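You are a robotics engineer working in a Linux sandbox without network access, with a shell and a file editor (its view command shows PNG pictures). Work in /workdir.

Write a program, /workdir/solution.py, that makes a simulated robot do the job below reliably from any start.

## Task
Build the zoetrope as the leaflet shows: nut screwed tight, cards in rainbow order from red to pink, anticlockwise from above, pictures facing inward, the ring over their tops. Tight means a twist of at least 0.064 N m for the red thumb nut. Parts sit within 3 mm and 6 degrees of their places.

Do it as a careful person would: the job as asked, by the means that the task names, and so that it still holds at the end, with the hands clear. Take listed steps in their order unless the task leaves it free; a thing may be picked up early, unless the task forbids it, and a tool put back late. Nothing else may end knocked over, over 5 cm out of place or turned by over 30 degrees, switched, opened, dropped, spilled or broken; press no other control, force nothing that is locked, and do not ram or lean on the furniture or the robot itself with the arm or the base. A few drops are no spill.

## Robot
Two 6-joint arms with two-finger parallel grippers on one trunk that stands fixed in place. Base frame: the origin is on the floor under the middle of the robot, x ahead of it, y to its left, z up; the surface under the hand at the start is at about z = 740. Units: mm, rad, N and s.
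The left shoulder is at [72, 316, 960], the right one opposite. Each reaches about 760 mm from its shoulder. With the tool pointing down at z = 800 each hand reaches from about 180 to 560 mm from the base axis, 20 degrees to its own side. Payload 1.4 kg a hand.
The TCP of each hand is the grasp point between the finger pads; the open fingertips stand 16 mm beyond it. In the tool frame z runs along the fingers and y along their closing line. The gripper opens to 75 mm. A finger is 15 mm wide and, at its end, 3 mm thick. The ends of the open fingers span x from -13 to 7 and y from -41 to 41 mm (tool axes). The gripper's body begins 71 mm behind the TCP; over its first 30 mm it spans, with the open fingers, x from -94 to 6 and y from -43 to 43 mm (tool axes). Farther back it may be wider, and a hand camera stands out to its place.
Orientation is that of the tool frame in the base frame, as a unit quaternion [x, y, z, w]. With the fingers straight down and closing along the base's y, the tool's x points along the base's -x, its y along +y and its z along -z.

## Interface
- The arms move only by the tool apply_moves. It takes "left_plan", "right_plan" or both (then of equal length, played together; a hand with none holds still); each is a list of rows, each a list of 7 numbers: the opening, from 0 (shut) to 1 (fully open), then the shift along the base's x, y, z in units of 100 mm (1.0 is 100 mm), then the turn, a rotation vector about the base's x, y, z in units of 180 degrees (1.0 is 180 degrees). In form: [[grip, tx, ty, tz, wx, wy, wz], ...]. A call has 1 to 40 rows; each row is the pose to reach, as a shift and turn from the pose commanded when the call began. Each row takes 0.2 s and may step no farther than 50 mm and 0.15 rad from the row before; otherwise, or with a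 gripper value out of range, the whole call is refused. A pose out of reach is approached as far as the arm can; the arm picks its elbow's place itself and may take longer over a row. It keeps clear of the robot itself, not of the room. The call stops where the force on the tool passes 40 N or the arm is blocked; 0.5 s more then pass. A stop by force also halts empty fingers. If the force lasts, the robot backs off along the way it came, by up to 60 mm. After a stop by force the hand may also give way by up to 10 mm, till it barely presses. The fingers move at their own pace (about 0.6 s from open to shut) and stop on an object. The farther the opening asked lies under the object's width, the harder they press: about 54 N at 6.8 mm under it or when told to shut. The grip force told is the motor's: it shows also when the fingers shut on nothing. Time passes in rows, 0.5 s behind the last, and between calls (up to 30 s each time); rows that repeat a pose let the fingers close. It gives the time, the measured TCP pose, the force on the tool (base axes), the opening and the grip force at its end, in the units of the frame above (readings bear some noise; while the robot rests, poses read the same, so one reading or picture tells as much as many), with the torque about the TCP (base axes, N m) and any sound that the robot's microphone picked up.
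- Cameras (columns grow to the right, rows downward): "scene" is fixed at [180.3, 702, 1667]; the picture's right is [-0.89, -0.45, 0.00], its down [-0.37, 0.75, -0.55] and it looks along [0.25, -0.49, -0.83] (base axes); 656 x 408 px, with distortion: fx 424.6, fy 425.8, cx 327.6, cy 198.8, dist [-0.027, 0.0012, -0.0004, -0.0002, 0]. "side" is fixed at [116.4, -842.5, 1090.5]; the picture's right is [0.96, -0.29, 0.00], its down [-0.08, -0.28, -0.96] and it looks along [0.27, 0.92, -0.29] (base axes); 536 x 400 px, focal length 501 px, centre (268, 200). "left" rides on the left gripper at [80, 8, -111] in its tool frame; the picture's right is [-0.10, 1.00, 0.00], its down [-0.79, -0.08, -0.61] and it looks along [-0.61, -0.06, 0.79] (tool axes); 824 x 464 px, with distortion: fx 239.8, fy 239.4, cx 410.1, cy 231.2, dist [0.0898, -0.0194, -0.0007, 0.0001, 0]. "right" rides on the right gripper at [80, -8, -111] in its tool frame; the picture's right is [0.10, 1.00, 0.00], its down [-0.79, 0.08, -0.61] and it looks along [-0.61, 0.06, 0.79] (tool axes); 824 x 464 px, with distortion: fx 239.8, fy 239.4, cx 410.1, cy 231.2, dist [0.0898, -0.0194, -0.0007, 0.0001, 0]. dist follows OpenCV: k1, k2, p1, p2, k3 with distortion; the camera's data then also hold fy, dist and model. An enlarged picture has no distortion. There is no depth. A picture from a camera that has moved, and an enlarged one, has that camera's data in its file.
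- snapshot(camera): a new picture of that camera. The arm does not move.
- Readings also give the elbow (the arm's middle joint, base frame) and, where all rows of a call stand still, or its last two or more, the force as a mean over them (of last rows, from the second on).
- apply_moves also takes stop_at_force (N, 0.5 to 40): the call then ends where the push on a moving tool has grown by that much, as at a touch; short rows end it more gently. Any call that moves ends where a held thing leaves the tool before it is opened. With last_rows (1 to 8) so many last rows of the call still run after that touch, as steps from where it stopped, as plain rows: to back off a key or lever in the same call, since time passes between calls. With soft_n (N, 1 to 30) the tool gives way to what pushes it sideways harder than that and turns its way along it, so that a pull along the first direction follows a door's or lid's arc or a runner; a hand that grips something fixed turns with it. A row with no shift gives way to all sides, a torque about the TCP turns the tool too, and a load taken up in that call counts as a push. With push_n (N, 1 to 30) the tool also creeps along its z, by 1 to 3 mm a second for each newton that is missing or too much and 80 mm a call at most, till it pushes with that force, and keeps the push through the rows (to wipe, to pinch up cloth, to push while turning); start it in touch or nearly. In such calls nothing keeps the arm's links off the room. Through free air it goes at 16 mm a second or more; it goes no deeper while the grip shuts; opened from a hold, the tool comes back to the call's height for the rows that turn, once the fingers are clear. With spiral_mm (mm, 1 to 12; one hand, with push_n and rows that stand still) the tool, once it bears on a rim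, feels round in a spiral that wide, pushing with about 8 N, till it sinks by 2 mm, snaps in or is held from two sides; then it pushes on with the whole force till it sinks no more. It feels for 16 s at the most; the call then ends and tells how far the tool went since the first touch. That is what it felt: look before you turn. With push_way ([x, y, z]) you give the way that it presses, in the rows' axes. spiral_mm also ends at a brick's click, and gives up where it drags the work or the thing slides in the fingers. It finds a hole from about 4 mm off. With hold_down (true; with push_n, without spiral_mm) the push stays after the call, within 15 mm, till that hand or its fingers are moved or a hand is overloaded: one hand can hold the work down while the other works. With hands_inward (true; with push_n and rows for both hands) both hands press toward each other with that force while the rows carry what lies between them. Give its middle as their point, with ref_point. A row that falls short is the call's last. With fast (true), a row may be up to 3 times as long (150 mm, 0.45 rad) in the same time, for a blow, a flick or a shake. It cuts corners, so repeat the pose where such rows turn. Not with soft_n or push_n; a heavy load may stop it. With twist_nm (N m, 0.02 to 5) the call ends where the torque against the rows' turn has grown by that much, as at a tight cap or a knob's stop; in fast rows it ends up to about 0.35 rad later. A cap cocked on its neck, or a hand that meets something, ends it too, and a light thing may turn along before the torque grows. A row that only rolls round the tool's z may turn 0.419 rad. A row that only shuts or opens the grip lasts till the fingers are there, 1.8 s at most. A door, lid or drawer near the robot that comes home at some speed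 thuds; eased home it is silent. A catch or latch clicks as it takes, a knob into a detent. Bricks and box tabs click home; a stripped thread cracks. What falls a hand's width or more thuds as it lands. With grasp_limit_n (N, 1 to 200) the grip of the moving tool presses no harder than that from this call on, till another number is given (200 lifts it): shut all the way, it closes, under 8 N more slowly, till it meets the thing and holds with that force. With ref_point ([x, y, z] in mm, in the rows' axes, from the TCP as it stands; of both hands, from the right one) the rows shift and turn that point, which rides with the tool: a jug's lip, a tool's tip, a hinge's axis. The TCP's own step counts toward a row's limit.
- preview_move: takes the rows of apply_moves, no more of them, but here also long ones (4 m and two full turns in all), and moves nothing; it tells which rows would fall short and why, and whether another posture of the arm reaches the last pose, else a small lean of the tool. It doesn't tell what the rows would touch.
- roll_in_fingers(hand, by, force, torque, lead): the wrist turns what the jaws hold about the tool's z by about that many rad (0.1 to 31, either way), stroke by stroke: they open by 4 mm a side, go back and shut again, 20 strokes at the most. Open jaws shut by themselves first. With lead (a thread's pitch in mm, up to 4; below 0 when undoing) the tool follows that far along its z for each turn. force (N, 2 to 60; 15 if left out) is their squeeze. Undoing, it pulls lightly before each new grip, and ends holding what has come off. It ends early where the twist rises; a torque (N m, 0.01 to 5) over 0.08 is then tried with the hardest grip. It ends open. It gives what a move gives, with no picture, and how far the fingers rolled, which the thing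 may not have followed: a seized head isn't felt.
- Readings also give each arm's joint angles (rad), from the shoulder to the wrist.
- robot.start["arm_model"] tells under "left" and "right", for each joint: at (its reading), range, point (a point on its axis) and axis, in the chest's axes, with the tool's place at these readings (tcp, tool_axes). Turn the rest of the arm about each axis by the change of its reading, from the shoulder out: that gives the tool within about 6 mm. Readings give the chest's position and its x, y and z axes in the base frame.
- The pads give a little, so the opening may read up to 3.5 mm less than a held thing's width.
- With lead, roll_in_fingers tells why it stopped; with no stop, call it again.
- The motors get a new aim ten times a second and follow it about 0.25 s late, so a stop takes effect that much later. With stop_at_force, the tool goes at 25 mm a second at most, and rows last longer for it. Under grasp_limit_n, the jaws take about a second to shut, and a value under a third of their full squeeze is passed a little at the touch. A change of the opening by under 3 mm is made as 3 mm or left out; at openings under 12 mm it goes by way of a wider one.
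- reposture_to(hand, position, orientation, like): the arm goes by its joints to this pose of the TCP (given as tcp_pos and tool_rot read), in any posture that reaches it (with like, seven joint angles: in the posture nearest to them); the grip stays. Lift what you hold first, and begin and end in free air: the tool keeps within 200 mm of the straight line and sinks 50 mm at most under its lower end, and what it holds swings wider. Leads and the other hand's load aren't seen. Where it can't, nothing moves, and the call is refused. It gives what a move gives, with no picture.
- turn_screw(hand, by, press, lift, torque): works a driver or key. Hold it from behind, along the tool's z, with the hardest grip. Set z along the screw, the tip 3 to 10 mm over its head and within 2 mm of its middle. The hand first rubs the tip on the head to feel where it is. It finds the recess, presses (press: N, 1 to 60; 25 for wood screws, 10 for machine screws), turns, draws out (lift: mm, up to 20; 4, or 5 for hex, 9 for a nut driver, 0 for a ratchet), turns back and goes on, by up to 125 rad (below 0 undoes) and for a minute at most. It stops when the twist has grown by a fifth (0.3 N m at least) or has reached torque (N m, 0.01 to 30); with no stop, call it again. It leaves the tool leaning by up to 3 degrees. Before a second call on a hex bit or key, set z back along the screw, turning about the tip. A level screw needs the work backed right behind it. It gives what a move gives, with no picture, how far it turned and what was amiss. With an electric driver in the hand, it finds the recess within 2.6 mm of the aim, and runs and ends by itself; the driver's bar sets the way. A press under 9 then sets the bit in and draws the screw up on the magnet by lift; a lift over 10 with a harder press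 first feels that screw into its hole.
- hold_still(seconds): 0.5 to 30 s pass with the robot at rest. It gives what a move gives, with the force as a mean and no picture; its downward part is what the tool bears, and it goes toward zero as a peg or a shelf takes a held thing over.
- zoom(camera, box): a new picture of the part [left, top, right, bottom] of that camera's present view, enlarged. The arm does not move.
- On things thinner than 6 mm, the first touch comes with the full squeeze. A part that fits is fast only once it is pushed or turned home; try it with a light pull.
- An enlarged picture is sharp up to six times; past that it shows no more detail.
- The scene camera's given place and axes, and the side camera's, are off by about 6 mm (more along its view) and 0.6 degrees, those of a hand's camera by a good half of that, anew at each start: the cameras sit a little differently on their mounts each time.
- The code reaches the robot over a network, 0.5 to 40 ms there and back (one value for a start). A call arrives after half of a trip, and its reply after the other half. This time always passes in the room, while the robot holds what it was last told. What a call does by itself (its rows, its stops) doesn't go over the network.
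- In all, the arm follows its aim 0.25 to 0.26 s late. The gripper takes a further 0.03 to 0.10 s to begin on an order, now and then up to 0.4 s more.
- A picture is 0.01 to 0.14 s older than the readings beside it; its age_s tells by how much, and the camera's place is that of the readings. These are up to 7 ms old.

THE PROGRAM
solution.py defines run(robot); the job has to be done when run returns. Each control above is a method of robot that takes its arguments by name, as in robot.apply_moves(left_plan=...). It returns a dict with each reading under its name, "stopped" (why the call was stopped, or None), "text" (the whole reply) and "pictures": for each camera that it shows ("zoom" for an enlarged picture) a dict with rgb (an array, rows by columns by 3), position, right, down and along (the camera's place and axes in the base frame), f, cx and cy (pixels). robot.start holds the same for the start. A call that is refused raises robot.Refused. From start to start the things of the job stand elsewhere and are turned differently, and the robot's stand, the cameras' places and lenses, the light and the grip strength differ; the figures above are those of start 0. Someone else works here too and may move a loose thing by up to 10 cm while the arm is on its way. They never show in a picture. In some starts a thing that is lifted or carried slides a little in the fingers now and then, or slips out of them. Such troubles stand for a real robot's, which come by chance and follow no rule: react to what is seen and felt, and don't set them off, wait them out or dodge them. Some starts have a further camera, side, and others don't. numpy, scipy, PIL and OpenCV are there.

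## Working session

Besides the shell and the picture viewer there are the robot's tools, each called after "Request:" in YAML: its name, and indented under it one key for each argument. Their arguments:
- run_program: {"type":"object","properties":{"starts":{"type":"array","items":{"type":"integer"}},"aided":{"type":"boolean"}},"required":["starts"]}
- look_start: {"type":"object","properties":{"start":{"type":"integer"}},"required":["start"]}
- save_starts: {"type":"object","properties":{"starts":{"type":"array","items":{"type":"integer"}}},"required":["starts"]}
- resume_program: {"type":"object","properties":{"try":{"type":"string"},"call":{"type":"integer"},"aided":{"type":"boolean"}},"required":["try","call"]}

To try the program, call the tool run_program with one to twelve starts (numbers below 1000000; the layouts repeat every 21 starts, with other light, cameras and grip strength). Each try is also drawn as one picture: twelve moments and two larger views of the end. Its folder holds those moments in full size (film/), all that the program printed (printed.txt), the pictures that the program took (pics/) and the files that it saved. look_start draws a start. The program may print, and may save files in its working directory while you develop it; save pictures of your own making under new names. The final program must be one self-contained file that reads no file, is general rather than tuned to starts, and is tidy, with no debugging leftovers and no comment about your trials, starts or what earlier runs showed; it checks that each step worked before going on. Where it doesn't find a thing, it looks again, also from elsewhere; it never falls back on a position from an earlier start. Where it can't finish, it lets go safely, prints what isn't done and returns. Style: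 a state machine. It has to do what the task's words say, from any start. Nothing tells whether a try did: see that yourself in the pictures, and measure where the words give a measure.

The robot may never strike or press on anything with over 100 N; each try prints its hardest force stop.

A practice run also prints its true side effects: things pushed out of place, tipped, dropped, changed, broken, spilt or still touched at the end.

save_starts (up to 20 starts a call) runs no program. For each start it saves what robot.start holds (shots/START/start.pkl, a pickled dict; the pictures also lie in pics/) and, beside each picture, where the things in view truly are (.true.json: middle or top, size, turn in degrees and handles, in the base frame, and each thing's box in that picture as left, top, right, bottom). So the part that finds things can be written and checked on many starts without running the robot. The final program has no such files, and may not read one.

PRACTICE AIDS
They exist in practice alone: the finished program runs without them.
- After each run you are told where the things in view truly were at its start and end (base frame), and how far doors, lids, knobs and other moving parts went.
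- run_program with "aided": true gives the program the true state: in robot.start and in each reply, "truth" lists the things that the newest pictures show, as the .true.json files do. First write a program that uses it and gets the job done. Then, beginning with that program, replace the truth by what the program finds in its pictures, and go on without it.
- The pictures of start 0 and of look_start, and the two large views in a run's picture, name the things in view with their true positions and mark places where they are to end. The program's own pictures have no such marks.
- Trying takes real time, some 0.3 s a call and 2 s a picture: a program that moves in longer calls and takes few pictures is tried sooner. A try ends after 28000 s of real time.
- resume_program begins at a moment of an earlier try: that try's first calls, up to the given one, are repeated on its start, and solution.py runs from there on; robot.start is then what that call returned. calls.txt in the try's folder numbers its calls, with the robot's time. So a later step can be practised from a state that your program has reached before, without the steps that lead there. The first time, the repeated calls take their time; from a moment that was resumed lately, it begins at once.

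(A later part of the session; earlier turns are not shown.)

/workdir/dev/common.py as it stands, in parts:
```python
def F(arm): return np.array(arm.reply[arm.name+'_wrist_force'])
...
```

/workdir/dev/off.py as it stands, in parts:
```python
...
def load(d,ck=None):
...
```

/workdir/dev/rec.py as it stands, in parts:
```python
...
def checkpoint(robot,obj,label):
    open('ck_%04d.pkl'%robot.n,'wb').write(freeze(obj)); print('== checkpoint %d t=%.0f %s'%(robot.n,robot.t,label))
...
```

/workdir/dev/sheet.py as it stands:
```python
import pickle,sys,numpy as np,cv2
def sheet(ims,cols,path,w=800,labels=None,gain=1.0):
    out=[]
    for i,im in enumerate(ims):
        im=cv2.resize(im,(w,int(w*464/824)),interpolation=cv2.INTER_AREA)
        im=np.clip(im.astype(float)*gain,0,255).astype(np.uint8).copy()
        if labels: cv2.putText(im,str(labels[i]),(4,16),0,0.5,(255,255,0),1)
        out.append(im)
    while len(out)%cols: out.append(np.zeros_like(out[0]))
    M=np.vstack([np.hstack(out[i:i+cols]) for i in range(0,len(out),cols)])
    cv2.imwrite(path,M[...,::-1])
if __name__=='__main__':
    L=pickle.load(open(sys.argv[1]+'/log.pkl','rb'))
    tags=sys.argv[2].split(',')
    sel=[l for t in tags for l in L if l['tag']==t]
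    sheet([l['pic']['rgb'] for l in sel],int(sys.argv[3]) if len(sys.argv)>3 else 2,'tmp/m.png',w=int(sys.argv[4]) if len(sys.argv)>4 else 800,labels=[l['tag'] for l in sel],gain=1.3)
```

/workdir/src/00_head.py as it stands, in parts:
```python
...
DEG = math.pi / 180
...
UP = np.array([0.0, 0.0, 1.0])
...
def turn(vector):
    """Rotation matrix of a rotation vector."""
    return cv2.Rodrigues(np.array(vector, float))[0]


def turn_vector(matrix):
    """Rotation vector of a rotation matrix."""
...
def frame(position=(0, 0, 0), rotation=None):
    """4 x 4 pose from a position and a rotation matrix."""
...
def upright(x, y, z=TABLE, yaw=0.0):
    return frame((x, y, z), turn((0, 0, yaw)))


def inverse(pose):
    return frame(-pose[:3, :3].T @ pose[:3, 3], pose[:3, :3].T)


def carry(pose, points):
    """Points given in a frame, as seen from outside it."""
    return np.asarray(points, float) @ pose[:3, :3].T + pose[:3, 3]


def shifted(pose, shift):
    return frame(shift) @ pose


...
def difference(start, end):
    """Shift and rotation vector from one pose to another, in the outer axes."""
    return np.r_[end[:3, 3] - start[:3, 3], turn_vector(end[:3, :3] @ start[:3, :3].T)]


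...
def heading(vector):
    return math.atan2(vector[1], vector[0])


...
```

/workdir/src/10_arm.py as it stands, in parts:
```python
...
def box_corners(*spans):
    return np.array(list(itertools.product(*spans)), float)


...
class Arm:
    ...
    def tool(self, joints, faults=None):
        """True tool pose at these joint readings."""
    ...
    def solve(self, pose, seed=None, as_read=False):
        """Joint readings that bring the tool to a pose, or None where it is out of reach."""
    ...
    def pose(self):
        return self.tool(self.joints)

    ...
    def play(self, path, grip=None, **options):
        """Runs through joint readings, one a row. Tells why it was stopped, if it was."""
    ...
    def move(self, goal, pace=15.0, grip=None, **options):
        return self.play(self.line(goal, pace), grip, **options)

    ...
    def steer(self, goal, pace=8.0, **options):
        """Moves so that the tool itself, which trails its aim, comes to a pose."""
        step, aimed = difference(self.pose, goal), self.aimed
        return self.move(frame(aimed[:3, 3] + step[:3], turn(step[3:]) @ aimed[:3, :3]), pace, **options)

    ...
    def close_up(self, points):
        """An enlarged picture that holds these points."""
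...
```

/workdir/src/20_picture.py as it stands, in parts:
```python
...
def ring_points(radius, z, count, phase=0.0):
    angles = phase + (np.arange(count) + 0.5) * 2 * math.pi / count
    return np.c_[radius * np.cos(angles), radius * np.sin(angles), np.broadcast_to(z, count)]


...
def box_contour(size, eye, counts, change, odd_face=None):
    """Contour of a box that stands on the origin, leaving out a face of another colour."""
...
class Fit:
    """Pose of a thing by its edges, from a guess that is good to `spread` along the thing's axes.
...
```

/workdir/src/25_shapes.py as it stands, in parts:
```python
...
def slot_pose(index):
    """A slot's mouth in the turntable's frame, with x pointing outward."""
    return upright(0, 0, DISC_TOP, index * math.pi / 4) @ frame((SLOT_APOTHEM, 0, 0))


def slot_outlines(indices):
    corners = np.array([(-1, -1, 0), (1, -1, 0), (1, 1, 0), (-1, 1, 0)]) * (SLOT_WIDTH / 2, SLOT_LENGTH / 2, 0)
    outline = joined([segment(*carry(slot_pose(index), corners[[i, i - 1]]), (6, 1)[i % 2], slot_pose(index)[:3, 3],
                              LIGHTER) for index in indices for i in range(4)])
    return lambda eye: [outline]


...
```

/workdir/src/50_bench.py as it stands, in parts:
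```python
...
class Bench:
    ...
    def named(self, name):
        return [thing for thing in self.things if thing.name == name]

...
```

```bash
cd /workdir && cat src/30_chart.py src/40_calibration.py src/50_bench.py
```

```text
# ---------------------------------------------------------------- finding things by colour

CELL = 3.0
GRID = np.stack(np.broadcast_arrays(np.arange(240, 830, CELL)[:, None], np.arange(-560, 800, CELL), TABLE + 8), -1)
# From logarithms of red, green and blue to a tone: red over green, green over blue, brightness.
TO_TONE = np.array([[1, -1, 0], [0, 1, -1], [1 / 3, 1 / 3, 1 / 3]]).T
# Tones of the materials against the table's: lower and upper bounds.
MATERIALS = {
    "table": ((-0.05, -0.09, -0.8), (0.06, 0.09, 0.5)),
    "wood": ((0.14, 0.10, -0.8), (0.42, 0.48, 0.6)),
    "brass": ((0.04, 0.42, -1.6), (0.42, 2.5, 0.6)),
    "red": ((0.55, -0.6, -1.6), (2.5, 0.2, 0.5)),
    "white": ((-0.2, -0.36, -0.6), (-0.05, -0.13, 0.9)),
    "black": ((-0.25, -0.55, -3.0), (0.02, -0.12, -0.65)),
}


def table_tone(tones, start):
    """The commonest tone near a first guess."""
    centre = np.array(start[:2])
    for width in (0.15, 0.1, 0.06, 0.04, 0.03):
        weights = np.exp(-0.5 * ((tones[:, :2] - centre) ** 2).sum(1) / width ** 2) + 1e-12
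        centre = weights @ tones[:, :2] / weights.sum()
    return np.r_[centre, np.percentile(tones[weights >= 0.5 * weights.max(), 2], 60)]


def is_made_of(material, tones):
    low, high = MATERIALS[material]
    return ((tones > low) & (tones < high)).all(-1)


def annulus(inner, outer):
    span = np.arange(-math.ceil(outer / CELL), math.ceil(outer / CELL) + 1) * CELL
    radii = np.hypot(span[:, None], span)
    return ((radii >= inner) & (radii <= outer)).astype(np.float32)


def peaks(score, least, spacing):
    """Places and heights of the highest separate peaks."""
    score, found = score.copy(), []
    while score.max() > least and len(found) < 6:
        place = GRID[np.unravel_index(score.argmax(), score.shape)]
        distances = np.linalg.norm(GRID - place, axis=-1)
        top = (distances < spacing / 2) & (score > 0.92 * score.max())
        found.append((GRID[top].mean(0), float(score.max())))
        score[distances < spacing] = 0
    return found


class Chart:
    """A picture laid flat on the table, sorted by material."""

    def __init__(self, picture):
        colours, self.shown = picture.colours(GRID)
        self.tones = colours @ TO_TONE
        middle = self.shown & (GRID[..., 0] > 320) & (GRID[..., 0] < 640)
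        rays = picture.pose[:3, 3] - GRID
        self.steepness = (rays[..., 2] / np.linalg.norm(rays, axis=-1)) ** 4
        if middle.sum() > 300:
            picture.arm.table_tone = table_tone(self.tones[middle][::3], picture.arm.table_tone)
        self.tones -= picture.arm.table_tone

    def share(self, material, kernel):
        """The material's share under a kernel, and how much of the kernel is in view."""
        kernel = kernel / kernel.sum()
        matter = (is_made_of(material, self.tones) & self.shown).astype(np.float32)
        total, seen = (cv2.filter2D(m, -1, kernel, borderType=cv2.BORDER_CONSTANT)
                       for m in (matter, self.shown.astype(np.float32)))
        return total / np.maximum(seen, 0.05), seen

    def find(self, kind, least):
        """Where a round thing lies on the bare table."""
        material, inner, outer = kind.material, kind.inner, kind.outer
        inside, seen = self.share(material, annulus(inner, outer))
        around, around_seen = self.share("table", annulus(outer + 12, outer + 24))
        beyond = self.share(material, annulus(outer + 2, outer + 14))[0]
        score = (inside - beyond) * np.clip(around / 0.6, 0, 1) ** 2
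        score *= np.clip(seen / 0.7, 0, 1) * np.clip(around_seen / 0.5, 0, 1)
        return peaks(score, least, max(24.0, 1.5 * outer))
# ---------------------------------------------------------------- calibration

# How far a single view may stray from the calibrated arm.
VIEW_SPREAD = np.r_[[0.7] * 3, [0.15 * DEG] * 3]


class Adjustment:
    """Fits both arms' faults and the things' places on the table to many pictures at once."""

    def __init__(self, arms, pictures):
        self.arms, self.pictures = arms, pictures
        self.strays = np.zeros((len(pictures), 6))
        self.slopes = [self.fault_slopes(picture) for picture in pictures]

    @staticmethod
    def camera(picture, faults=None):
        return picture.arm.tool(picture.joints, faults) @ picture.arm.camera_in_tool(faults)

    def fault_slopes(self, picture):
        back, size = inverse(self.camera(picture)), FAULT_SPREAD * 0.01
        moved = [back @ self.camera(picture, picture.arm.faults + change) for change in np.diag(size)]
        return np.array([difference(np.eye(4), pose) for pose in moved]).T / size

    def relocate(self):
        for picture, stray in zip(self.pictures, self.strays):
            picture.locate()
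            picture.pose = picture.pose @ nudge(stray)

    def improve(self, things, sightings, tolerance):
        """One step of robust least squares on sightings given as (picture, thing, sighting)."""
        count = len(FAULT_SPREAD)
        spread = np.r_[np.tile(FAULT_SPREAD, 2), np.tile(VIEW_SPREAD, len(self.pictures)),
                       np.ravel([(100, 100, 0.1 if thing.name == "rack" else 1e-4) for thing in things])]
        state = np.r_[self.arms[0].faults, self.arms[1].faults, self.strays.ravel(), np.zeros(3 * len(things))]
        matrix, vector = np.diag(1 / spread ** 2), state / spread ** 2
        first_thing = 2 * count + self.strays.size
        for view, index, sighting in sightings:
            picture = self.pictures[view]
            in_camera = inverse(picture.pose) @ things[index].pose
            a, b = sighting.normal_equations(in_camera, tolerance)
            by_camera = -into_frame(in_camera)
            slopes = np.c_[by_camera @ self.slopes[view], by_camera, np.eye(6)[:, [0, 1, 5]]]
            terms = np.r_[self.arms.index(picture.arm) * count + np.arange(count),
                          2 * count + 6 * view + np.arange(6), first_thing + 3 * index + np.arange(3)]
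            matrix[np.ix_(terms, terms)] += slopes.T @ a @ slopes
            vector[terms] += slopes.T @ b
        state = state - np.linalg.solve(matrix, vector)
        self.arms[0].faults, self.arms[1].faults = state[:count], state[count:2 * count]
        self.strays = state[2 * count:first_thing].reshape(-1, 6)
        for thing, (x, y, yaw) in zip(things, state[first_thing:].reshape(-1, 3)):
            thing.pose = thing.pose @ upright(x, y, 0, yaw)
        self.relocate()

    def fit_edges(self, things, reaches):
        """Tells, for each thing, how many of its edge points were met."""
        for reach in reaches:
            sightings = []
            for (view, picture), (index, thing) in itertools.product(enumerate(self.pictures), enumerate(things)):
                sighting = Sighting.of_edges(picture, inverse(picture.pose) @ thing.pose, thing.kind.outlines, reach)
                if len(sighting.points) >= max(6, 0.4 * sighting.expected):
                    sightings.append((view, index, sighting))
            for tolerance in (reach / 1.5, reach / 3):
                self.improve(things, sightings, tolerance)
        hits = np.zeros(len(things))
        for view, index, sighting in sightings:
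            hits[index] += sighting.hits(inverse(self.pictures[view].pose) @ things[index].pose, 1.0)
        self.sightings = sightings
        return hits


def clusters(spots, radius):
    """Middles and weights of the groups among (place, score) pairs, the best first."""
    spots, groups = list(spots), []
    while spots:
        places, weights = np.array([p for p, _ in spots]), np.array([s for _, s in spots]) ** 3
        near = np.linalg.norm(places[:, None] - places, axis=-1) < radius
        members = near[np.argmax(near @ weights)]
        groups.append((np.average(places[members], 0, weights[members]), weights[members].sum()))
        spots = [spot for spot, taken in zip(spots, members) if not taken]
    return groups


def find_racks(charts, stand):
    """Poses of the two long wooden bars."""
    weights = [chart.shown * chart.steepness for chart in charts]
    votes = [is_made_of("wood", chart.tones) * 1.0 - is_made_of("table", chart.tones) for chart in charts]
    evidence = (sum(w * v for w, v in zip(weights, votes)) / (sum(weights) + 0.05)).astype(np.float32)
    evidence[np.linalg.norm(GRID - stand.place, axis=-1) < 75] = -1
    span = np.arange(-54, 55) * CELL
    angles, scores = np.arange(0, 180, 3) * DEG, []
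    for angle in angles:
        along = np.abs(span[:, None] * math.cos(angle) + span * math.sin(angle))
        across = np.abs(span * math.cos(angle) - span[:, None] * math.sin(angle))
        inside, rim = (along < 135) & (across < 25), (along < 155) & (across < 40)
        kernel = (inside * 2.0 - rim) / inside.sum()
        scores.append(cv2.filter2D(evidence, -1, kernel.astype(np.float32), borderType=cv2.BORDER_CONSTANT))
    best, turned = np.max(scores, 0), np.argmax(scores, 0)
    racks = []
    while len(racks) < 2 and best.max() > 0.5:
        index = np.unravel_index(best.argmax(), best.shape)
        racks.append(Thing("rack", upright(*GRID[index][:2], TABLE, angles[turned[index]])))
        racks[-1].score = best.max()
        local = np.abs(carry(inverse(racks[-1].pose), GRID))
        best[(local[..., 0] < 220) & (local[..., 1] < 50)] = 0
    return racks


def calibrate(arms, pictures):
    """Calibrates both arms on the things that the pictures show, and returns those things."""
    adjustment = Adjustment(arms, pictures)
    charts = [Chart(picture) for picture in pictures]
    things, sightings = [], []
    for name in ("stand", "turntable", "ring", "nut"):
        spots = [(view, *spot) for view, chart in enumerate(charts) for spot in chart.find(KINDS[name], 0.4)[:1]]
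        for middle, _ in clusters([spot[1:] for spot in spots], 90)[:1]:
            sightings += [(view, len(things), Sighting.of_middle(pictures[view], pictures[view].pixel_of(place)))
                          for view, place, _ in spots if apart(place, middle) < 130]
            things.append(Thing(name, upright(*middle[:2])))
    for tolerance in (40, 25, 15, 10, 7, 5, 4):
        adjustment.improve(things, sightings, tolerance)
    adjustment.fit_edges(things, (14, 9, 6))
    charts, things = [Chart(picture) for picture in pictures], []
    for name, count in (("stand", 1), ("turntable", 1), ("ring", 1), ("nut", 1), ("collar", 2)):
        spots = [spot for chart in charts for spot in chart.find(KINDS[name], 0.55)]
        groups = clusters(spots, 20)
        things += [Thing(name, upright(*middle[:2])) for middle, _ in groups[:count]]
        calibrate.log[name] = [round(float(w), 1) for _, w in groups]
    if things and things[0].name == "stand":
        things += find_racks(charts, things[0])
    hits = adjustment.fit_edges(things, (8, 5, 3, 2))
    calibrate.adjustment = adjustment; calibrate.all = things; calibrate.log["hits"]=hits
    return [thing for thing, count in zip(things, hits) if count >= 12]
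calibrate.log={}


def calibrate_fingers(arm, picture):
    """Finds where the camera sits against the fingers."""
    fit = Fit(picture, np.eye(4), finger_outlines(picture.opening), [3.0] * 3 + [1e-4] * 3, 6, None,
              arm.camera_in_tool())
    if fit.share > 0.4:
        arm.camera_shift = arm.camera_shift - fit.pose[:3, 3]
    return fit
# ---------------------------------------------------------------- moving among the things

# Views of the survey: bearing from the arm's base toward its own side, radius, height, tilt, roll.
SURVEY = {
    "left": [(28, 360, 1000, 5, 0), (12, 450, 930, 0, -90), (0, 450, 950, 10, 0), (0, 330, 1000, 0, 0),
             (-30, 400, 925, 0, 85), (-28, 450, 950, 10, 20), (-38, 330, 990, 0, 0), (-48, 430, 930, 0, -40),
             (-22, 440, 925, 0, -80)],
    "right": [(5, 330, 1000, 0, 0), (-5, 440, 925, 0, 85), (-12, 450, 950, 10, 0), (-32, 330, 990, 0, 0),
              (-42, 470, 950, 15, -10), (-48, 430, 930, 0, -40), (-22, 440, 925, 0, -80)],
}


class Bench:
    """The things on the table, and ways for the hands among them."""

    def __init__(self, arms):
        self.arms, self.things = arms, []

    def named(self, name):
        return [thing for thing in self.things if thing.name == name]

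    def obstacles(self, skip=()):
        held = [arm.load for arm in self.arms]
        return np.vstack([np.zeros((1, 3))] + [t.surface for t in self.things if t not in skip and t not in held])

    @staticmethod
    def gap(solids, pose, obstacles):
        """Least distance of solids that ride on the tool from the table and the obstacles."""
        near = carry(inverse(pose), obstacles[np.linalg.norm(obstacles - pose[:3, 3], axis=1) < 280])
        gaps = [carry(pose, solid.corners)[:, 2].min() - TABLE for solid in solids]
        return min(gaps + [solid.distance(near).min() for solid in solids if len(near)])

    def travel(self, arm, goal, grip=None):
        """Takes the hand and its load to a pose by the lowest way that is clear."""
        end = arm.solve(goal)
        if end is None:
            raise Trouble(f"the {arm.name} arm cannot reach its next pose")
        self.park(self.arms[1 - self.arms.index(arm)])
        solids, obstacles = hand_solids(max(arm.opening, grip or 0)), self.obstacles()
        if arm.load:
            solids.append(Hull(carry(arm.hold, arm.load.kind.corners)))
        margin = min(15.0, *(self.gap(solids, arm.tool(joints), obstacles) - 1.5 for joints in (arm.aim, end)))
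        lowest = min(arm.aimed[2, 3], goal[2, 3])
        for lift in (0, 30, 60, 90, 120, 160, 200, 250):
            stations = [arm.above(joints, lowest + lift) for joints in (arm.aim, end)] + [end]
            if all(self.gap(solids, arm.tool(joints), obstacles) > margin for joints in arm.through(stations, 12)):
                break
        arm.parked = False
        if arm.play(arm.through(stations), grip):
            raise Trouble(f"the {arm.name} hand was stopped on its way")

    def park(self, arm):
        if not arm.parked:
            arm.parked = True
            goal = arm.drawn_in(arm.polar(arm.side * 45 * DEG, 300, 990))
            arm.play(arm.through([arm.above(arm.aim, 990), goal]))

    def survey(self):
        pictures = []
        for arm in self.arms:
            for bearing, radius, z, tilt, roll in SURVEY[arm.name]:
                view = arm.polar(arm.side * bearing * DEG, radius, z, tilt * DEG, arm.side * roll * DEG)
                self.travel(arm, arm.tool(arm.drawn_in(view)), FULL_OPENING)
                pictures.append(arm.snapshot())
            fit = calibrate_fingers(arm, arm.close_up(carry(arm.pose, box_corners((-20, 8), (-62, 62), (-45, 28)))))
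            print(arm.name, "camera shift", arm.camera_shift.round(1), "share", round(fit.share, 2))
        for picture in pictures:
            picture.locate()
        self.things = calibrate(self.arms, pictures)
        return pictures


def grasp_pose(thing, facing, tilt, pose=None):
    """The tool pose that takes an upright round thing by its middle."""
    pose = thing.pose if pose is None else pose
    rotation = tool_axes(facing, tilt)
    bite = 6.0 if thing.kind.height < 20 else 10.0
    middle = rotation @ (PAD_X, 0, TIP - bite)
    lowest = (box_corners((-7.1, 5.5), (0,), (TIP,)) @ rotation.T)[:, 2].min()
    return frame(carry(pose, thing.kind.floor * UP) - (middle[0], middle[1], lowest), rotation)
```

```bash
cd /workdir && cat dev/build.py dev/rec.py dev/common.py dev/e17.py dev/off.py dev/ps.py; cat tmp/c2.py
```

```text
"""build.py script.py [checkpoint file] -> solution.py"""
import sys,glob,base64,zlib,os,re
os.chdir('/workdir')
s='\n\n'.join(open(f).read() for f in sorted(glob.glob('src/*.py')))+open('dev/rec.py').read()
if len(sys.argv)>2:
    n=int(re.findall(r'ck_(\d+)',sys.argv[2])[0])
    s+='CHECKPOINT=(%d,_zl.decompress(_b64.b64decode(%r)))\n'%(n,base64.b64encode(zlib.compress(open(sys.argv[2],'rb').read())))
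s+=(open('dev/common.py').read() if '/e' in sys.argv[1] else '')+open(sys.argv[1]).read()
compile(s,'solution.py','exec'); open('solution.py','w').write(s); print(len(s.split('\n')),'lines')


# ---- development recorder
import pickle as _pk, base64 as _b64, zlib as _zl, io as _io
np.set_printoptions(precision=2, suppress=True, linewidth=170)
class Recorder:
    def __init__(s,robot,n=0):
        s._r=robot; s.start=robot.start; s.Refused=robot.Refused; s.log=[]; s.n=n; s.truth=[]; s.t=0; s.note(robot.start)
    def note(s,r):
        if r.get('truth'): s.truth=r['truth']
    def __getattr__(s,name):
        if name.startswith('__'): raise AttributeError(name)
        f=getattr(s._r,name)
        def call(**kw):
            r=f(**kw); s.n+=1; s.note(r)
            if r.get('stopped'):
                print('   [call %d] STOPPED'%s.n,r['stopped'])
                if STRICT and 'passed its limit' in r['stopped']: s.dump(); raise RuntimeError('force stop')
            extra=[l for l in r.get('text','').split('\n') if name not in('zoom','snapshot') and not l.startswith(('left_','right_','t:','chest','stopped in row','stops so far','left joints allow','right joints allow'))]
            if extra: print('   [call %d %s]'%(s.n,name),' / '.join(extra)[:400])
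            s.log.append((name,kw,{k:(v if k!='pictures' else {c:{a:b for a,b in p.items() if a!='rgb'} for c,p in v.items()}) for k,v in r.items()}))
            if 't' in r: s.t=r['t']
            return r
        return call
    def dump(s):
        _pk.dump(({k:v for k,v in s.start.items()},s.log),open('calls.pkl','wb'))
def _classes():
    return {k:v for k,v in globals().items() if isinstance(v,type)}
def freeze(obj):
    """plain-data copy of the program's objects"""
    memo={}; C={v:k for k,v in _classes().items()}
    def go(o):
        if isinstance(o,Recorder): return ('#robot',)
        if isinstance(o,Kind): return ('#kind',[k for k,v in KINDS.items() if v is o][0])
        if type(o) in C:
            if id(o) in memo: return ('#ref',id(o))
            memo[id(o)]=1
            return ('#obj',id(o),C[type(o)],{k:go(v) for k,v in o.__dict__.items() if k not in('image','reply','blind') and not callable(v)})
        if isinstance(o,(list,tuple,set)): return ('#seq',type(o).__name__,[go(v) for v in o])
        if isinstance(o,dict): return ('#dict',[(go(k),go(v)) for k,v in o.items()])
        return ('#val',o)
    return _pk.dumps(go(obj))
def thaw(blob,robot):
    memo={}; C=_classes()
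    def go(t):
        if t[0]=='#robot': return robot
        if t[0]=='#kind': return KINDS[t[1]]
        if t[0]=='#ref': return memo[t[1]]
        if t[0]=='#obj':
            o=memo[t[1]]=C[t[2]].__new__(C[t[2]])
            for k,v in t[3].items(): setattr(o,k,go(v))
            return o
        if t[0]=='#seq': return {'list':list,'tuple':tuple,'set':set}[t[1]](go(v) for v in t[2])
        if t[0]=='#dict': return {go(k):go(v) for k,v in t[1]}
        return t[1]
    return go(_pk.loads(blob))
def checkpoint(robot,obj,label):
    open('ck_%04d.pkl'%robot.n,'wb').write(freeze(obj)); print('== checkpoint %d t=%.0f %s'%(robot.n,robot.t,label))
CHECKPOINT=None
STRICT=False
def F(arm): return np.array(arm.reply[arm.name+'_wrist_force'])
def look(arm,thing,spread=(6,6,3,.01,.01,1e-4),reach=8,pad=14):
    pts=thing.surface; lo,hi=pts.min(0)-pad,pts.max(0)+pad
    p=arm.close_up(box_corners(*zip(lo,hi)) if thing.kind.outer<20 else np.vstack([pts,carry(thing.pose,ring_points(thing.kind.outer+pad,5,12))]))
    f=Fit(p,thing.pose,thing.kind.outlines,spread,reach)
    print('  look',arm.robot.n,thing.name,'step',f.step[:3],f.step[3:]/DEG,'share %.2f'%f.share)
    if f.share>.5: thing.pose=f.pose
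    return p
def pick(B,arm,thing,facing,tilt,extra=18,hover=35):
    G=grasp_pose(thing,facing,tilt)
    back=lambda G: raised(G,max(hover,thing.kind.height-thing.kind.floor+15)) 
    B.travel(arm,back(G),thing.kind.width+extra+10)
    look(arm,thing)
    G=grasp_pose(thing,facing,tilt)
    arm.steer(back(G)); arm.grip=thing.kind.width+extra; arm.steer(G); arm.settle(G)
    print('  at grasp err',difference(arm.pose,G)[:3],'F',F(arm))
    arm.set_grip(0,grasp_limit_n=thing.kind.squeeze)
    print('  closed',arm.opening,arm.reply[arm.name+'_grasp_force'],'err',difference(arm.pose,G)[:3],'F',F(arm))
    arm.load=thing; arm.hold=inverse(arm.pose)@thing.pose; arm.hold[1,3]=0
    arm.move_by(30*UP); print('  lifted',arm.opening,'sag',difference(arm.aimed,arm.pose)[:3],'F',F(arm))
    inhand(arm)
def inhand(arm):
    t=arm.load; t.pose=arm.pose@arm.hold
    p=look(arm,t,(2,2,2,.02,.02,1e-4),3,8); arm.hold=inverse(p.tool)@t.pose
def release(arm,up=40,extra=14):
    t=arm.load; t.pose=arm.pose@arm.hold; arm.load=None
    arm.set_grip(t.kind.width+extra); arm.move_by(up*UP)
def tool_for(arm,place,facing,tilt):
    """tool pose with the load upright at a place"""
    R=tool_axes(facing,tilt); axis=R@arm.hold[:3,2]; R=turn(np.cross(axis,UP))@R
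    return frame(np.array(place)-R@arm.hold[:3,3],R)
def run(robot):
    robot=Recorder(robot,CHECKPOINT[0] if CHECKPOINT else 0)
    try:
        if CHECKPOINT: B=thaw(CHECKPOINT[1],robot)
        else:
            B=Bench([Arm(robot,n) for n in('left','right')]); B.survey()
            for t in B.things: print(t.name,t.place)
            checkpoint(robot,B,'surveyed')
        main(robot,B)
    finally: robot.dump()
def lower(arm,to,step=3):
    while (arm.pose@arm.hold)[2,3]>to+1:
        z=(arm.pose@arm.hold)[2,3]
        arm.move_by(-min(step,z-to)*UP); p=(arm.pose@arm.hold)[:3,3]
        print('  down',p,'lag',difference(arm.aimed,arm.pose)[:3],'F',F(arm))
        if difference(arm.aimed,arm.pose)[2]>5: return False
    return True
def near(L): return L.close_up(carry(L.pose,box_corners((-15,15),(-20,20),(0,50))))
STRICT=True
def yaw_of(p,pose):
    ys=np.arange(0,45,1)*DEG; sc=[]
    base=np.array([(67.1,y,17.9) for y in np.linspace(-22,22,12)])
    for y in ys:
        pts=np.vstack([carry(pose@upright(0,0,0,y+k*math.pi/4),base) for k in range(8)])
        c,s=p.colours(pts); sc.append(c.mean(1)[s].mean() if s.any() else 9)
    return wrap(ys[np.argmin(sc)],math.pi/4)
def relnut(L,t,held=True,guess=None):
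    p=L.close_up(carry(t.pose,np.vstack([ring_points(70,18,12),[(0,0,85)]])))
    f=Fit(p,t.pose,turntable_outlines,(6,6,3,.01,.01,1e-4),8)
    f=Fit(p,f.pose@upright(0,0,0,yaw_of(p,f.pose)),slot_outlines(range(8)),(2,2,2,.02,.02,.03),2); t.pose=f.pose
    q=near(L) if held else L.close_up(carry(t.pose,box_corners((-20,20),(-20,20),(45,85))))
    g=q.tool@L.hold if held else t.pose@frame(guess*UP)
    fn=Fit(q,g,nut_outlines,(3,3,3,.001,.001,1e-4) if held else (.3,.3,8,.001,.001,1e-4),3 if held else 6,0.006)
    if held: L.hold=inverse(q.tool)@fn.pose
    r=fn.pose[:3,3]-t.place+52*UP
    print('  rel',L.robot.n,r,'shares %.2f %.2f'%(f.share,fn.share),'turntable',t.place,'yaw %.1f'%(heading(t.pose[:3,0])/DEG),'hold',L.hold[:3,3],'lag',difference(L.aimed,L.pose)[:3],'F',F(L),L.reply['left_ft_torque'])
    return r
def swivel(L,centre,angle,drop=0,**o):
    start=L.aimed; last=[L.aim]
    def along(s):
        last[0]=L.solve(frame(centre-drop*s*UP)@upright(0,0,0,angle*s)@frame(-centre)@start,last[0]); return last[0]
    return L.play(L.paced(along,0,abs(angle),12),**o)
def stroke(L,centre,f0,f1,step,grip=None,**o):
    n=math.ceil(abs(f1-f0)/step); path=[]; last=L.aim
    for f in np.linspace(f0,f1,n+1)[1:]:
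        R=tool_axes(f); last=L.solve(frame(centre-R[:,0]*PAD_X,R),last); path.append(last)
    return L.play(path,grip,**o)
def main(robot,B):
    L,R=B.arms
    t=B.named('turntable')[0]; n=B.named('nut')[0]; n.pose=t.pose@frame(53*UP)
    L.move_by(40*UP)
    for r in B.named('rack'):
        if r.pose[1,0]<0: r.pose=r.pose@upright(0,0,0,math.pi)
        for x in(-99,-33,33,99): B.things.append(Thing('card',r.pose@frame((x,0,5))))
    c=B.named('card')[3]; f=heading(c.pose[:3,0])
    G=frame(carry(c.pose,(0,0,65+16)),tool_axes(f))
    B.travel(L,raised(G,50)@frame((0,25,0)),30); L.close_up(np.vstack([c.surface,carry(c.pose,box_corners((-40,40),(-30,30),(0,90)))]))
    L.move(raised(G,40)); L.close_up(np.vstack([c.surface,carry(c.pose,box_corners((-40,40),(-30,30),(0,90)))]))
    L.steer(G); L.settle(G); L.close_up(c.surface)
    L.set_grip(0,grasp_limit_n=25); print('closed',L.opening,L.reply['left_grasp_force']); L.close_up(c.surface)
    L.load=c; L.hold=inverse(L.pose)@c.pose; L.hold[1,3]=0
    L.move_by(25*UP); c.pose=L.pose@L.hold; L.close_up(c.surface)
    b=L.bearing(t.place)
    k=min(range(8),key=lambda k:abs(wrap(heading((t.pose@slot_pose(k))[:3,0])-(b-20*DEG))))
    Sl=t.pose@slot_pose(k); print('slot',k,Sl[:3,3],(heading(Sl[:3,0])-b)/DEG)
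    goal=Sl@upright(0,0,10,math.pi/2)@inverse(L.hold)
    B.travel(L,goal); c.pose=L.pose@L.hold; L.close_up(carry(t.pose,ring_points(80,18,12))); L.close_up(c.surface)
    L.close_up(carry(c.pose,box_corners((-25,25),(-5,5),(-10,5))))
    checkpoint(robot,B,'card over slot')
"""offline harness: loads src and a recorded run"""
import sys,glob,pickle,os,json,time,numpy as np,cv2
sys.path.insert(0,'/workdir/dev')
from kin import layout
for _f in sorted(glob.glob('/workdir/src/*.py')):
    exec(compile(open(_f).read(),_f,'exec'),globals())
np.set_printoptions(precision=2,suppress=True,linewidth=170)
class Fake:
    def __init__(s,st): s.start=st
exec(open('/workdir/dev/rec.py').read())
def load(d,ck=None):
    st,log=pickle.load(open(d+'/calls.pkl','rb'))
    r=Fake(st)
    if ck:
        global STATE
        STATE=thaw(open(ck,'rb').read(),r); B=getattr(STATE,'bench',STATE); arms={a.name:a for a in B.arms}; n0=int(ck.split('_')[-1][:-4])
    else: arms={n:Arm(r,n) for n in('left','right')}; n0=0
    pics={}; files=[f for f in sorted(glob.glob(d+'/pics/*.png'),key=lambda f:int(os.path.basename(f).split('_')[0])) if not os.path.basename(f).startswith('000_')]
    files=files[len(files)-sum(l[0] in('zoom','snapshot') for l in log):]
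    for i,(name,kw,rep) in enumerate(log):
        if 'left_tcp_pos' in rep:
            for a in arms.values():
                if name not in('zoom','snapshot') : a.read(rep)
        if name in('zoom','snapshot'): f=files.pop(0)
        if name in('zoom','snapshot') and kw['camera'] in arms:
            key='zoom' if name=='zoom' else kw['camera']
            data=dict(rep['pictures'][key]); data['rgb']=cv2.imread(f)[...,::-1]
            p=arms[kw['camera']].placed(data); p.n=i+1+n0; p.zoom=name=='zoom'; pics[p.n]=p
    return arms,pics,log
def truth(s):
    out={}
    for t in layout(s%21): out.setdefault(t['name'],[]).append(t)
    return out
def overlay(p,items,scale=2,crop=None,gain=1.3,margin=0.015,reach=3,camera=None):
    """items: list of (pose, outlines)"""
    im=np.clip(p.image*gain,0,255).astype(np.uint8); im=cv2.resize(im,None,fx=scale,fy=scale,interpolation=cv2.INTER_CUBIC)
    allp=[]
    for pose,ol in items:
        ic=inverse(p.pose if camera is None else camera)@pose
        for o in ol(inverse(ic)[:3,3]):
            seen=carry(ic,o.points); px=p.pixels(seen)[p.shows(seen,margin)]; allp.append(px)
            for u in px: cv2.circle(im,tuple(((u+.5)*scale*16-8).round().astype(int)),20,(0,255,0),-1,cv2.LINE_AA,4)
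        if reach:
            sg=Sighting.of_edges(p,ic,ol,reach,margin)
            for u in sg.targets: cv2.circle(im,tuple(((u+.5)*scale*16-8).round().astype(int)),14,(255,0,255),-1,cv2.LINE_AA,4)
    if crop:
        px=np.vstack(allp)
        if len(px):
            lo=np.maximum(0,(px.min(0)-crop)*scale).astype(int); hi=((px.max(0)+crop)*scale).astype(int); im=im[lo[1]:hi[1],lo[0]:hi[0]]
    return im
def tile(ims,cols,path='/workdir/tmp/m.png',size=None):
    if size: ims=[cv2.resize(i,None,fx=min(size[0]/i.shape[1],size[1]/i.shape[0]),fy=min(size[0]/i.shape[1],size[1]/i.shape[0]),interpolation=cv2.INTER_AREA) for i in ims]
    h=max(i.shape[0] for i in ims); w=max(i.shape[1] for i in ims)
    ims=[np.pad(i,((0,h-i.shape[0]),(0,w-i.shape[1]),(0,0))) for i in ims]
    while len(ims)%cols: ims.append(ims[0]*0)
    cv2.imwrite(path,np.vstack([np.hstack(ims[i:i+cols]) for i in range(0,len(ims),cols)])[...,::-1])
import sys,glob,cv2,os
sys.path.insert(0,'/workdir/dev')
from sheet import sheet
d=sys.argv[1]; pat=sys.argv[2]; cols=int(sys.argv[3]); w=int(sys.argv[4])
if ',' in pat or pat.isdigit():
    fs=[f for n in pat.split(',') for f in sorted(glob.glob(d+'/pics/%03d_*.png'%int(n)))]
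elif '-' in pat and pat.replace('-','').isdigit():
    a,b=map(int,pat.split('-')); fs=[f for f in sorted(glob.glob(d+'/pics/*.png')) if a<=int(os.path.basename(f).split('_')[0])<=b]
else: fs=sorted(glob.glob(d+'/pics/'+pat+'.png'))
sheet([cv2.imread(f)[...,::-1] for f in fs],cols,'/workdir/tmp/m.png',w=w,labels=[os.path.basename(f)[:-4] for f in fs],gain=float(sys.argv[5]) if len(sys.argv)>5 else 1.2)
print(len(fs))
import sys; sys.path.insert(0,'/workdir/dev')
from off import *
arms,pics,log=load('runs/022_start0','runs/021_start0/ck_0290.pkl')
B=thaw(open('runs/022_start0/ck_0308.pkl','rb').read(),Fake(None)); L=B.arms[0]
print(list(pics)); t=B.named('turntable')[0]; rack=B.named('rack')[0]
ch=np.array([.7,.1,-.8])
def mk(th,w=46): return lambda eye:[box_contour((w,th,85),eye,(10,3,16),ch,(1,1))]
ims=[]
g=rack.pose@frame((99,0,5))
for n in list(pics)[:3]:
    p=pics[n]; fr=Fit(p,rack.pose,rack_outlines,(4,4,2,.005,.005,.02),6); g=fr.pose@frame((99,0,5))
    f=Fit(p,g,mk(2.7),(1,1,1,.04,.01,.02),4,pivot=(0,0,7)); print(n,'rack',fr.step[:3],round(fr.share,2),'card',f.step[:3],f.step[3:]/DEG,round(f.share,2),'top',carry(f.pose,(0,0,85)))
    ims.append(overlay(p,[(fr.pose,rack_outlines),(f.pose,mk(2.7))],1))
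for n in list(pics)[3:]:
    p=pics[n]
    for th in (2.5,2.7,2.9,3.0):
        f=Fit(p,p.tool@L.hold,mk(th),(2,.5,.5,.01,.005,.01),2,0.004,pivot=(0,0,75))
        ic=inverse(p.pose)@f.pose; sg=Sighting.of_edges(p,ic,mk(th),3,0.004); m=sg.misses(ic); 
        print(n,th,f.step[:3],f.step[3:]/DEG,round(f.share,2),'median miss %.2f'%np.median(m),'corner',carry(inverse(p.tool)@f.pose,(-23,0,0)))
    f=Fit(p,p.tool@L.hold,mk(2.7),(2,.5,.5,.01,.005,.01),2,0.004,pivot=(0,0,75))
    ims.append(overlay(p,[(f.pose,mk(2.7))],1,margin=0.004))
tile([i[:,100:650] for i in ims],3)
p=pics[308]; im=np.clip(p.image*1.6,0,255).astype(np.uint8)[30:190,350:470]
p2=pics[304]; im2=np.clip(p2.image*1.8,0,255).astype(np.uint8)[0:80,370:430]
tile([cv2.resize(im,None,fx=6,fy=6,interpolation=cv2.INTER_CUBIC),cv2.resize(im2,None,fx=12,fy=12,interpolation=cv2.INTER_CUBIC)],2)
```

```bash
cd /workdir && cat runs/022_start0/printed.txt | tail -30; ls runs/022_start0 runs/022_start0/pics | tail -40; python3 dev/ps.py runs/022_start0 '*zoom*' 3 600; python3 - <<'E'
import json
d=json.load(open('/workdir/shots/0/pics/000_scene.true.json')) if __import__('os').path.exists('/workdir/shots/0/pics/000_scene.true.json') else None
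import glob
print(glob.glob('/workdir/shots/0/*'), glob.glob('/workdir/shots/0/pics/*'))
print(json.dumps(d)[:3000])
E
```

```text
closed 2.4 28.3
slot 7 [423.97  54.84 809.66] -39.63442129200551
== checkpoint 308 t=377 card over slot
runs/022_start0:
calls.pkl
calls.txt
ck_0308.pkl
film
film.png
pics
printed.txt
solution.py

runs/022_start0/pics:
338_zoom.json
338_zoom.png
342_zoom.json
342_zoom.png
344_zoom.json
344_zoom.png
349_zoom.json
349_zoom.png
351_zoom.json
351_zoom.png
353_zoom.json
353_zoom.png
355_zoom.json
355_zoom.png
356_zoom.json
356_zoom.png
357_zoom.json
357_zoom.png
9
['/workdir/shots/0/start.pkl', '/workdir/shots/0/pics'] ['/workdir/shots/0/pics/000_scene.png', '/workdir/shots/0/pics/000_left.json', '/workdir/shots/0/pics/000_left.png', '/workdir/shots/0/pics/000_side.true.json', '/workdir/shots/0/pics/000_scene.json', '/workdir/shots/0/pics/000_scene.true.json', '/workdir/shots/0/pics/000_right.true.json', '/workdir/shots/0/pics/000_right.png', '/workdir/shots/0/pics/000_left.true.json', '/workdir/shots/0/pics/000_side.json', '/workdir/shots/0/pics/000_right.json', '/workdir/shots/0/pics/000_side.png']
{"time_s": 0.0, "things": [{"name": "spindle stand", "centre": [438.0, 203.0, 797.0], "size": [124.0, 124.0, 115.0], "yaw": 95.0, "tilt": 0, "foot_top_z": [740.0, 855.0], "box": [298, 187, 348, 235]}, {"name": "brass collar", "centre": [349.0, 91.0, 746.0], "size": [22.0, 21.0, 12.0], "yaw": 175.0, "tilt": 0, "foot_top_z": [740.0, 752.0], "box": [369, 188, 378, 197]}, {"name": "brass collar", "centre": [573.0, 270.0, 746.0], "size": [22.0, 21.0, 12.0], "yaw": 45.0, "tilt": 0, "foot_top_z": [740.0, 752.0], "box": [259, 208, 268, 217]}, {"name": "slotted turntable", "centre": [531.0, -40.0, 760.0], "size": [154.0, 154.0, 40.0], "yaw": -79.0, "tilt": 0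, "foot_top_z": [740.0, 780.0], "box": [305, 112, 360, 157]}, {"name": "red picture card", "centre": [380.0, 351.0, 788.0], "size": [46.0, 3.0, 85.0], "yaw": 106.0, "tilt": 2, "foot_top_z": [745.0, 830.0], "box": [314, 246, 319, 279]}, {"name": "orange picture card", "centre": [533.0, 417.0, 788.0], "size": [46.0, 3.0, 85.0], "yaw": 98.0, "tilt": 2, "foot_top_z": [745.0, 830.0], "box": [236, 242, 250, 274]}, {"name": "yellow picture card", "centre": [344.0, 478.0, 788.0], "size": [46.0, 3.0, 85.0], "yaw": 106.0, "tilt": 2, "foot_top_z": [745.0, 830.0], "box": [301, 304, 308, 325]}, {"name": "green picture card", "centre": [516.0, 547.0, 788.0], "size": [46.0, 3.0, 85.0], "yaw": 98.0, "tilt": 2, "foot_top_z": [745.0, 830.0], "box": [207, 298, 224, 329]}, {"name": "teal picture card", "centre": [542.0, 351.0, 788.0], "size": [46.0, 3.0, 85.0], "yaw": 98.0, "tilt": 2, "foot_top_z": [745.0, 830.0], "box": [248, 218, 261, 250]}, {"name": "blue picture card", "centre": [326.0, 541.0, 788.0], "size": [46.0, 3.0, 85.0], "yaw": 106.0, "tilt": 2, "foot_top_z": [745.0, 830.0]}, {"name": "purple picture card", "centre": [524.0, 482.0, 788.0], "size": [46.0, 3.0, 85.0], "yaw": 98.0, "tilt": 2, "foot_top_z": [745.0, 830.0], "box": [221, 269, 237, 301]}, {"name": "pink picture card", "centre": [362.0, 414.0, 788.0], "size": [46.0, 3.0, 85.0], "yaw": 106.0, "tilt": 2, "foot_top_z": [745.0, 830.0], "box": [308, 273, 313, 306]}, {"name": "black rim ring", "centre": [381.0, -277.0, 748.0], "size": [159.0, 159.0, 16.0], "yaw": 42.0, "tilt": 0, "foot_top_z": [740.0, 756.0], "box": [384, 96, 422, 118]}, {"name": "red thumb nut", "centre": [542.0, 161.0, 747.0], "size": [28.0, 28.0, 14.0], "yaw": 49.0, "tilt": 0, "foot_top_z": [740.0, 754.0], "box": [290, 179, 301, 190]}, {"name": "card rack",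 "centre": [355.0, 446.0, 749.0], "size": [270.0, 50.0, 18.0], "yaw": -74.0, "tilt": 0, "foot_top_z": [740.0, 758.0], "box": [282, 253, 329, 378]}, {"name": "card rack", "centre": [530.0, 450.0, 749.0], "size": [270.0, 50.0, 18.0], "yaw": -82.0, "tilt": 0, "foot_top_z": [740.0, 758.0], "box": [201, 228, 272, 340]}]}
```

View /workdir/tmp/m.png

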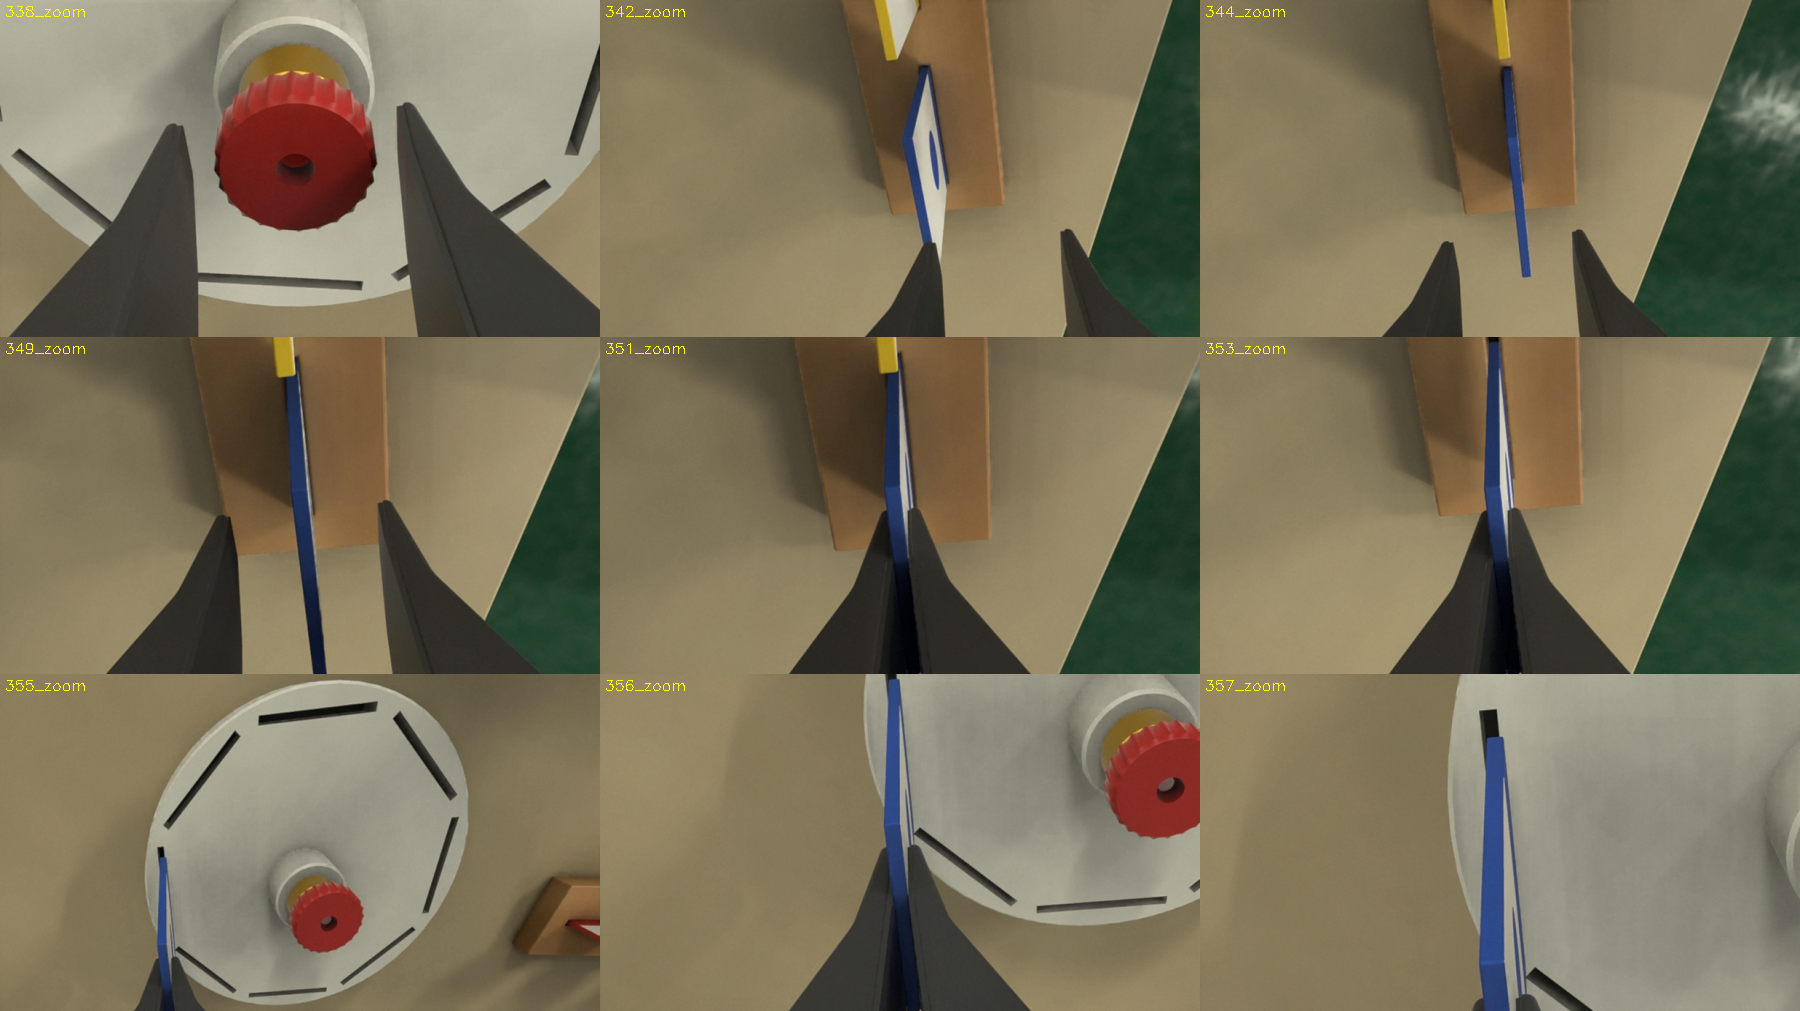

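```bash
cd /workdir && cat >> dev/common.py <<'E'
BLUE=np.array([.7,.1,-.8])
def card_ol(ch): return lambda eye:[box_contour((46,2.75,85),eye,(10,3,16),ch,(1,1))]
def relcard(L,t,k,ch=BLUE,wide=True,label=''):
    """card pose in the frame of slot k (x along toward far end, y inward)"""
    if wide:
        p=L.close_up(carry(t.pose,ring_points(78,18,12)))
        f=Fit(p,t.pose,slot_outlines([j for j in range(8) if j!=k]),(3,3,2,.01,.01,.05),4); t.pose=f.pose; s1=f.share
    else: s1=0
    c=L.pose@L.hold
    q=L.close_up(carry(c,box_corners((-32,-10),(-5,5),(-12,85))))
    g=Fit(q,q.tool@L.hold,card_ol(ch),(2,.5,.5,.01,.005,.01),2,0.004,pivot=(0,0,75))
    S=t.pose@slot_pose(k)@upright(0,0,0,math.pi/2)
    r=inverse(S)@g.pose
    print('  %s rel'%label,L.robot.n,'near corner',carry(r,(-23,0,0))+(23,0,0),'far',carry(r,(23,0,0))-(23,0,0),'rot',turn_vector(r[:3,:3])/DEG,'shares %.2f %.2f'%(s1,g.share),'slip',g.step[:3],g.step[3:]/DEG,'| tt',t.place,'yaw %.1f'%(heading(t.pose[:3,0])/DEG),'lag',(S[:3,:3].T@difference(L.aimed,L.pose)[:3]),'F',F(L))
    return S,g.pose,inverse(q.tool)@g.pose
def rows(L,shifts,**o):
    start=L.aimed; last=L.aim; path=[]
    for s in shifts:
        last=L.solve(shifted(start,s),last); path.append(last)
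    return L.play(path,**o)
E
cat > dev/e18.py <<'E'
def main(robot,B):
    L,R=B.arms
    t=B.named('turntable')[0]; c=L.load; k=7
    S,P,h=relcard(L,t,k); L.hold=h
    def at(x,y,z,a): return S@frame((-23+x,y,z),turn((0,-a*DEG,0)))@frame((23,0,0))@inverse(L.hold)
    L.steer(at(2.5,0,3,6)); S,P,h=relcard(L,t,k); L.hold=h
    L.steer(at(2.5,0,2,6)); S,P,h=relcard(L,t,k); L.hold=h
    checkpoint(robot,B,'corner above')
    Y=S[:3,1]
    rows(L,[-UP*z for z in np.linspace(1,6,6)]); S,P,h=relcard(L,t,k,label='down')
    if carry(inverse(S)@P,(-23,0,0))[2]>-1.2:
        rows(L,[Y*y for y in np.r_[np.arange(.5,2.6,.5),np.arange(2,-2.6,-.5),np.arange(-2,.1,.5)]]); S,P,h=relcard(L,t,k,label='swept')
    rows(L,[-S[:3,0]*x for x in np.linspace(1,4,4)]); S,P,h=relcard(L,t,k,label='advanced')
    L.move(at(-1,0,-8,0),2); S,P,h=relcard(L,t,k,label='straightened')
    L.move(at(0,0,-17,0),3); S,P,h=relcard(L,t,k,label='home')
    checkpoint(robot,B,'card in')
E
python3 dev/build.py dev/e18.py runs/022_start0/ck_0308.pkl
```

```text
1227 lines
```

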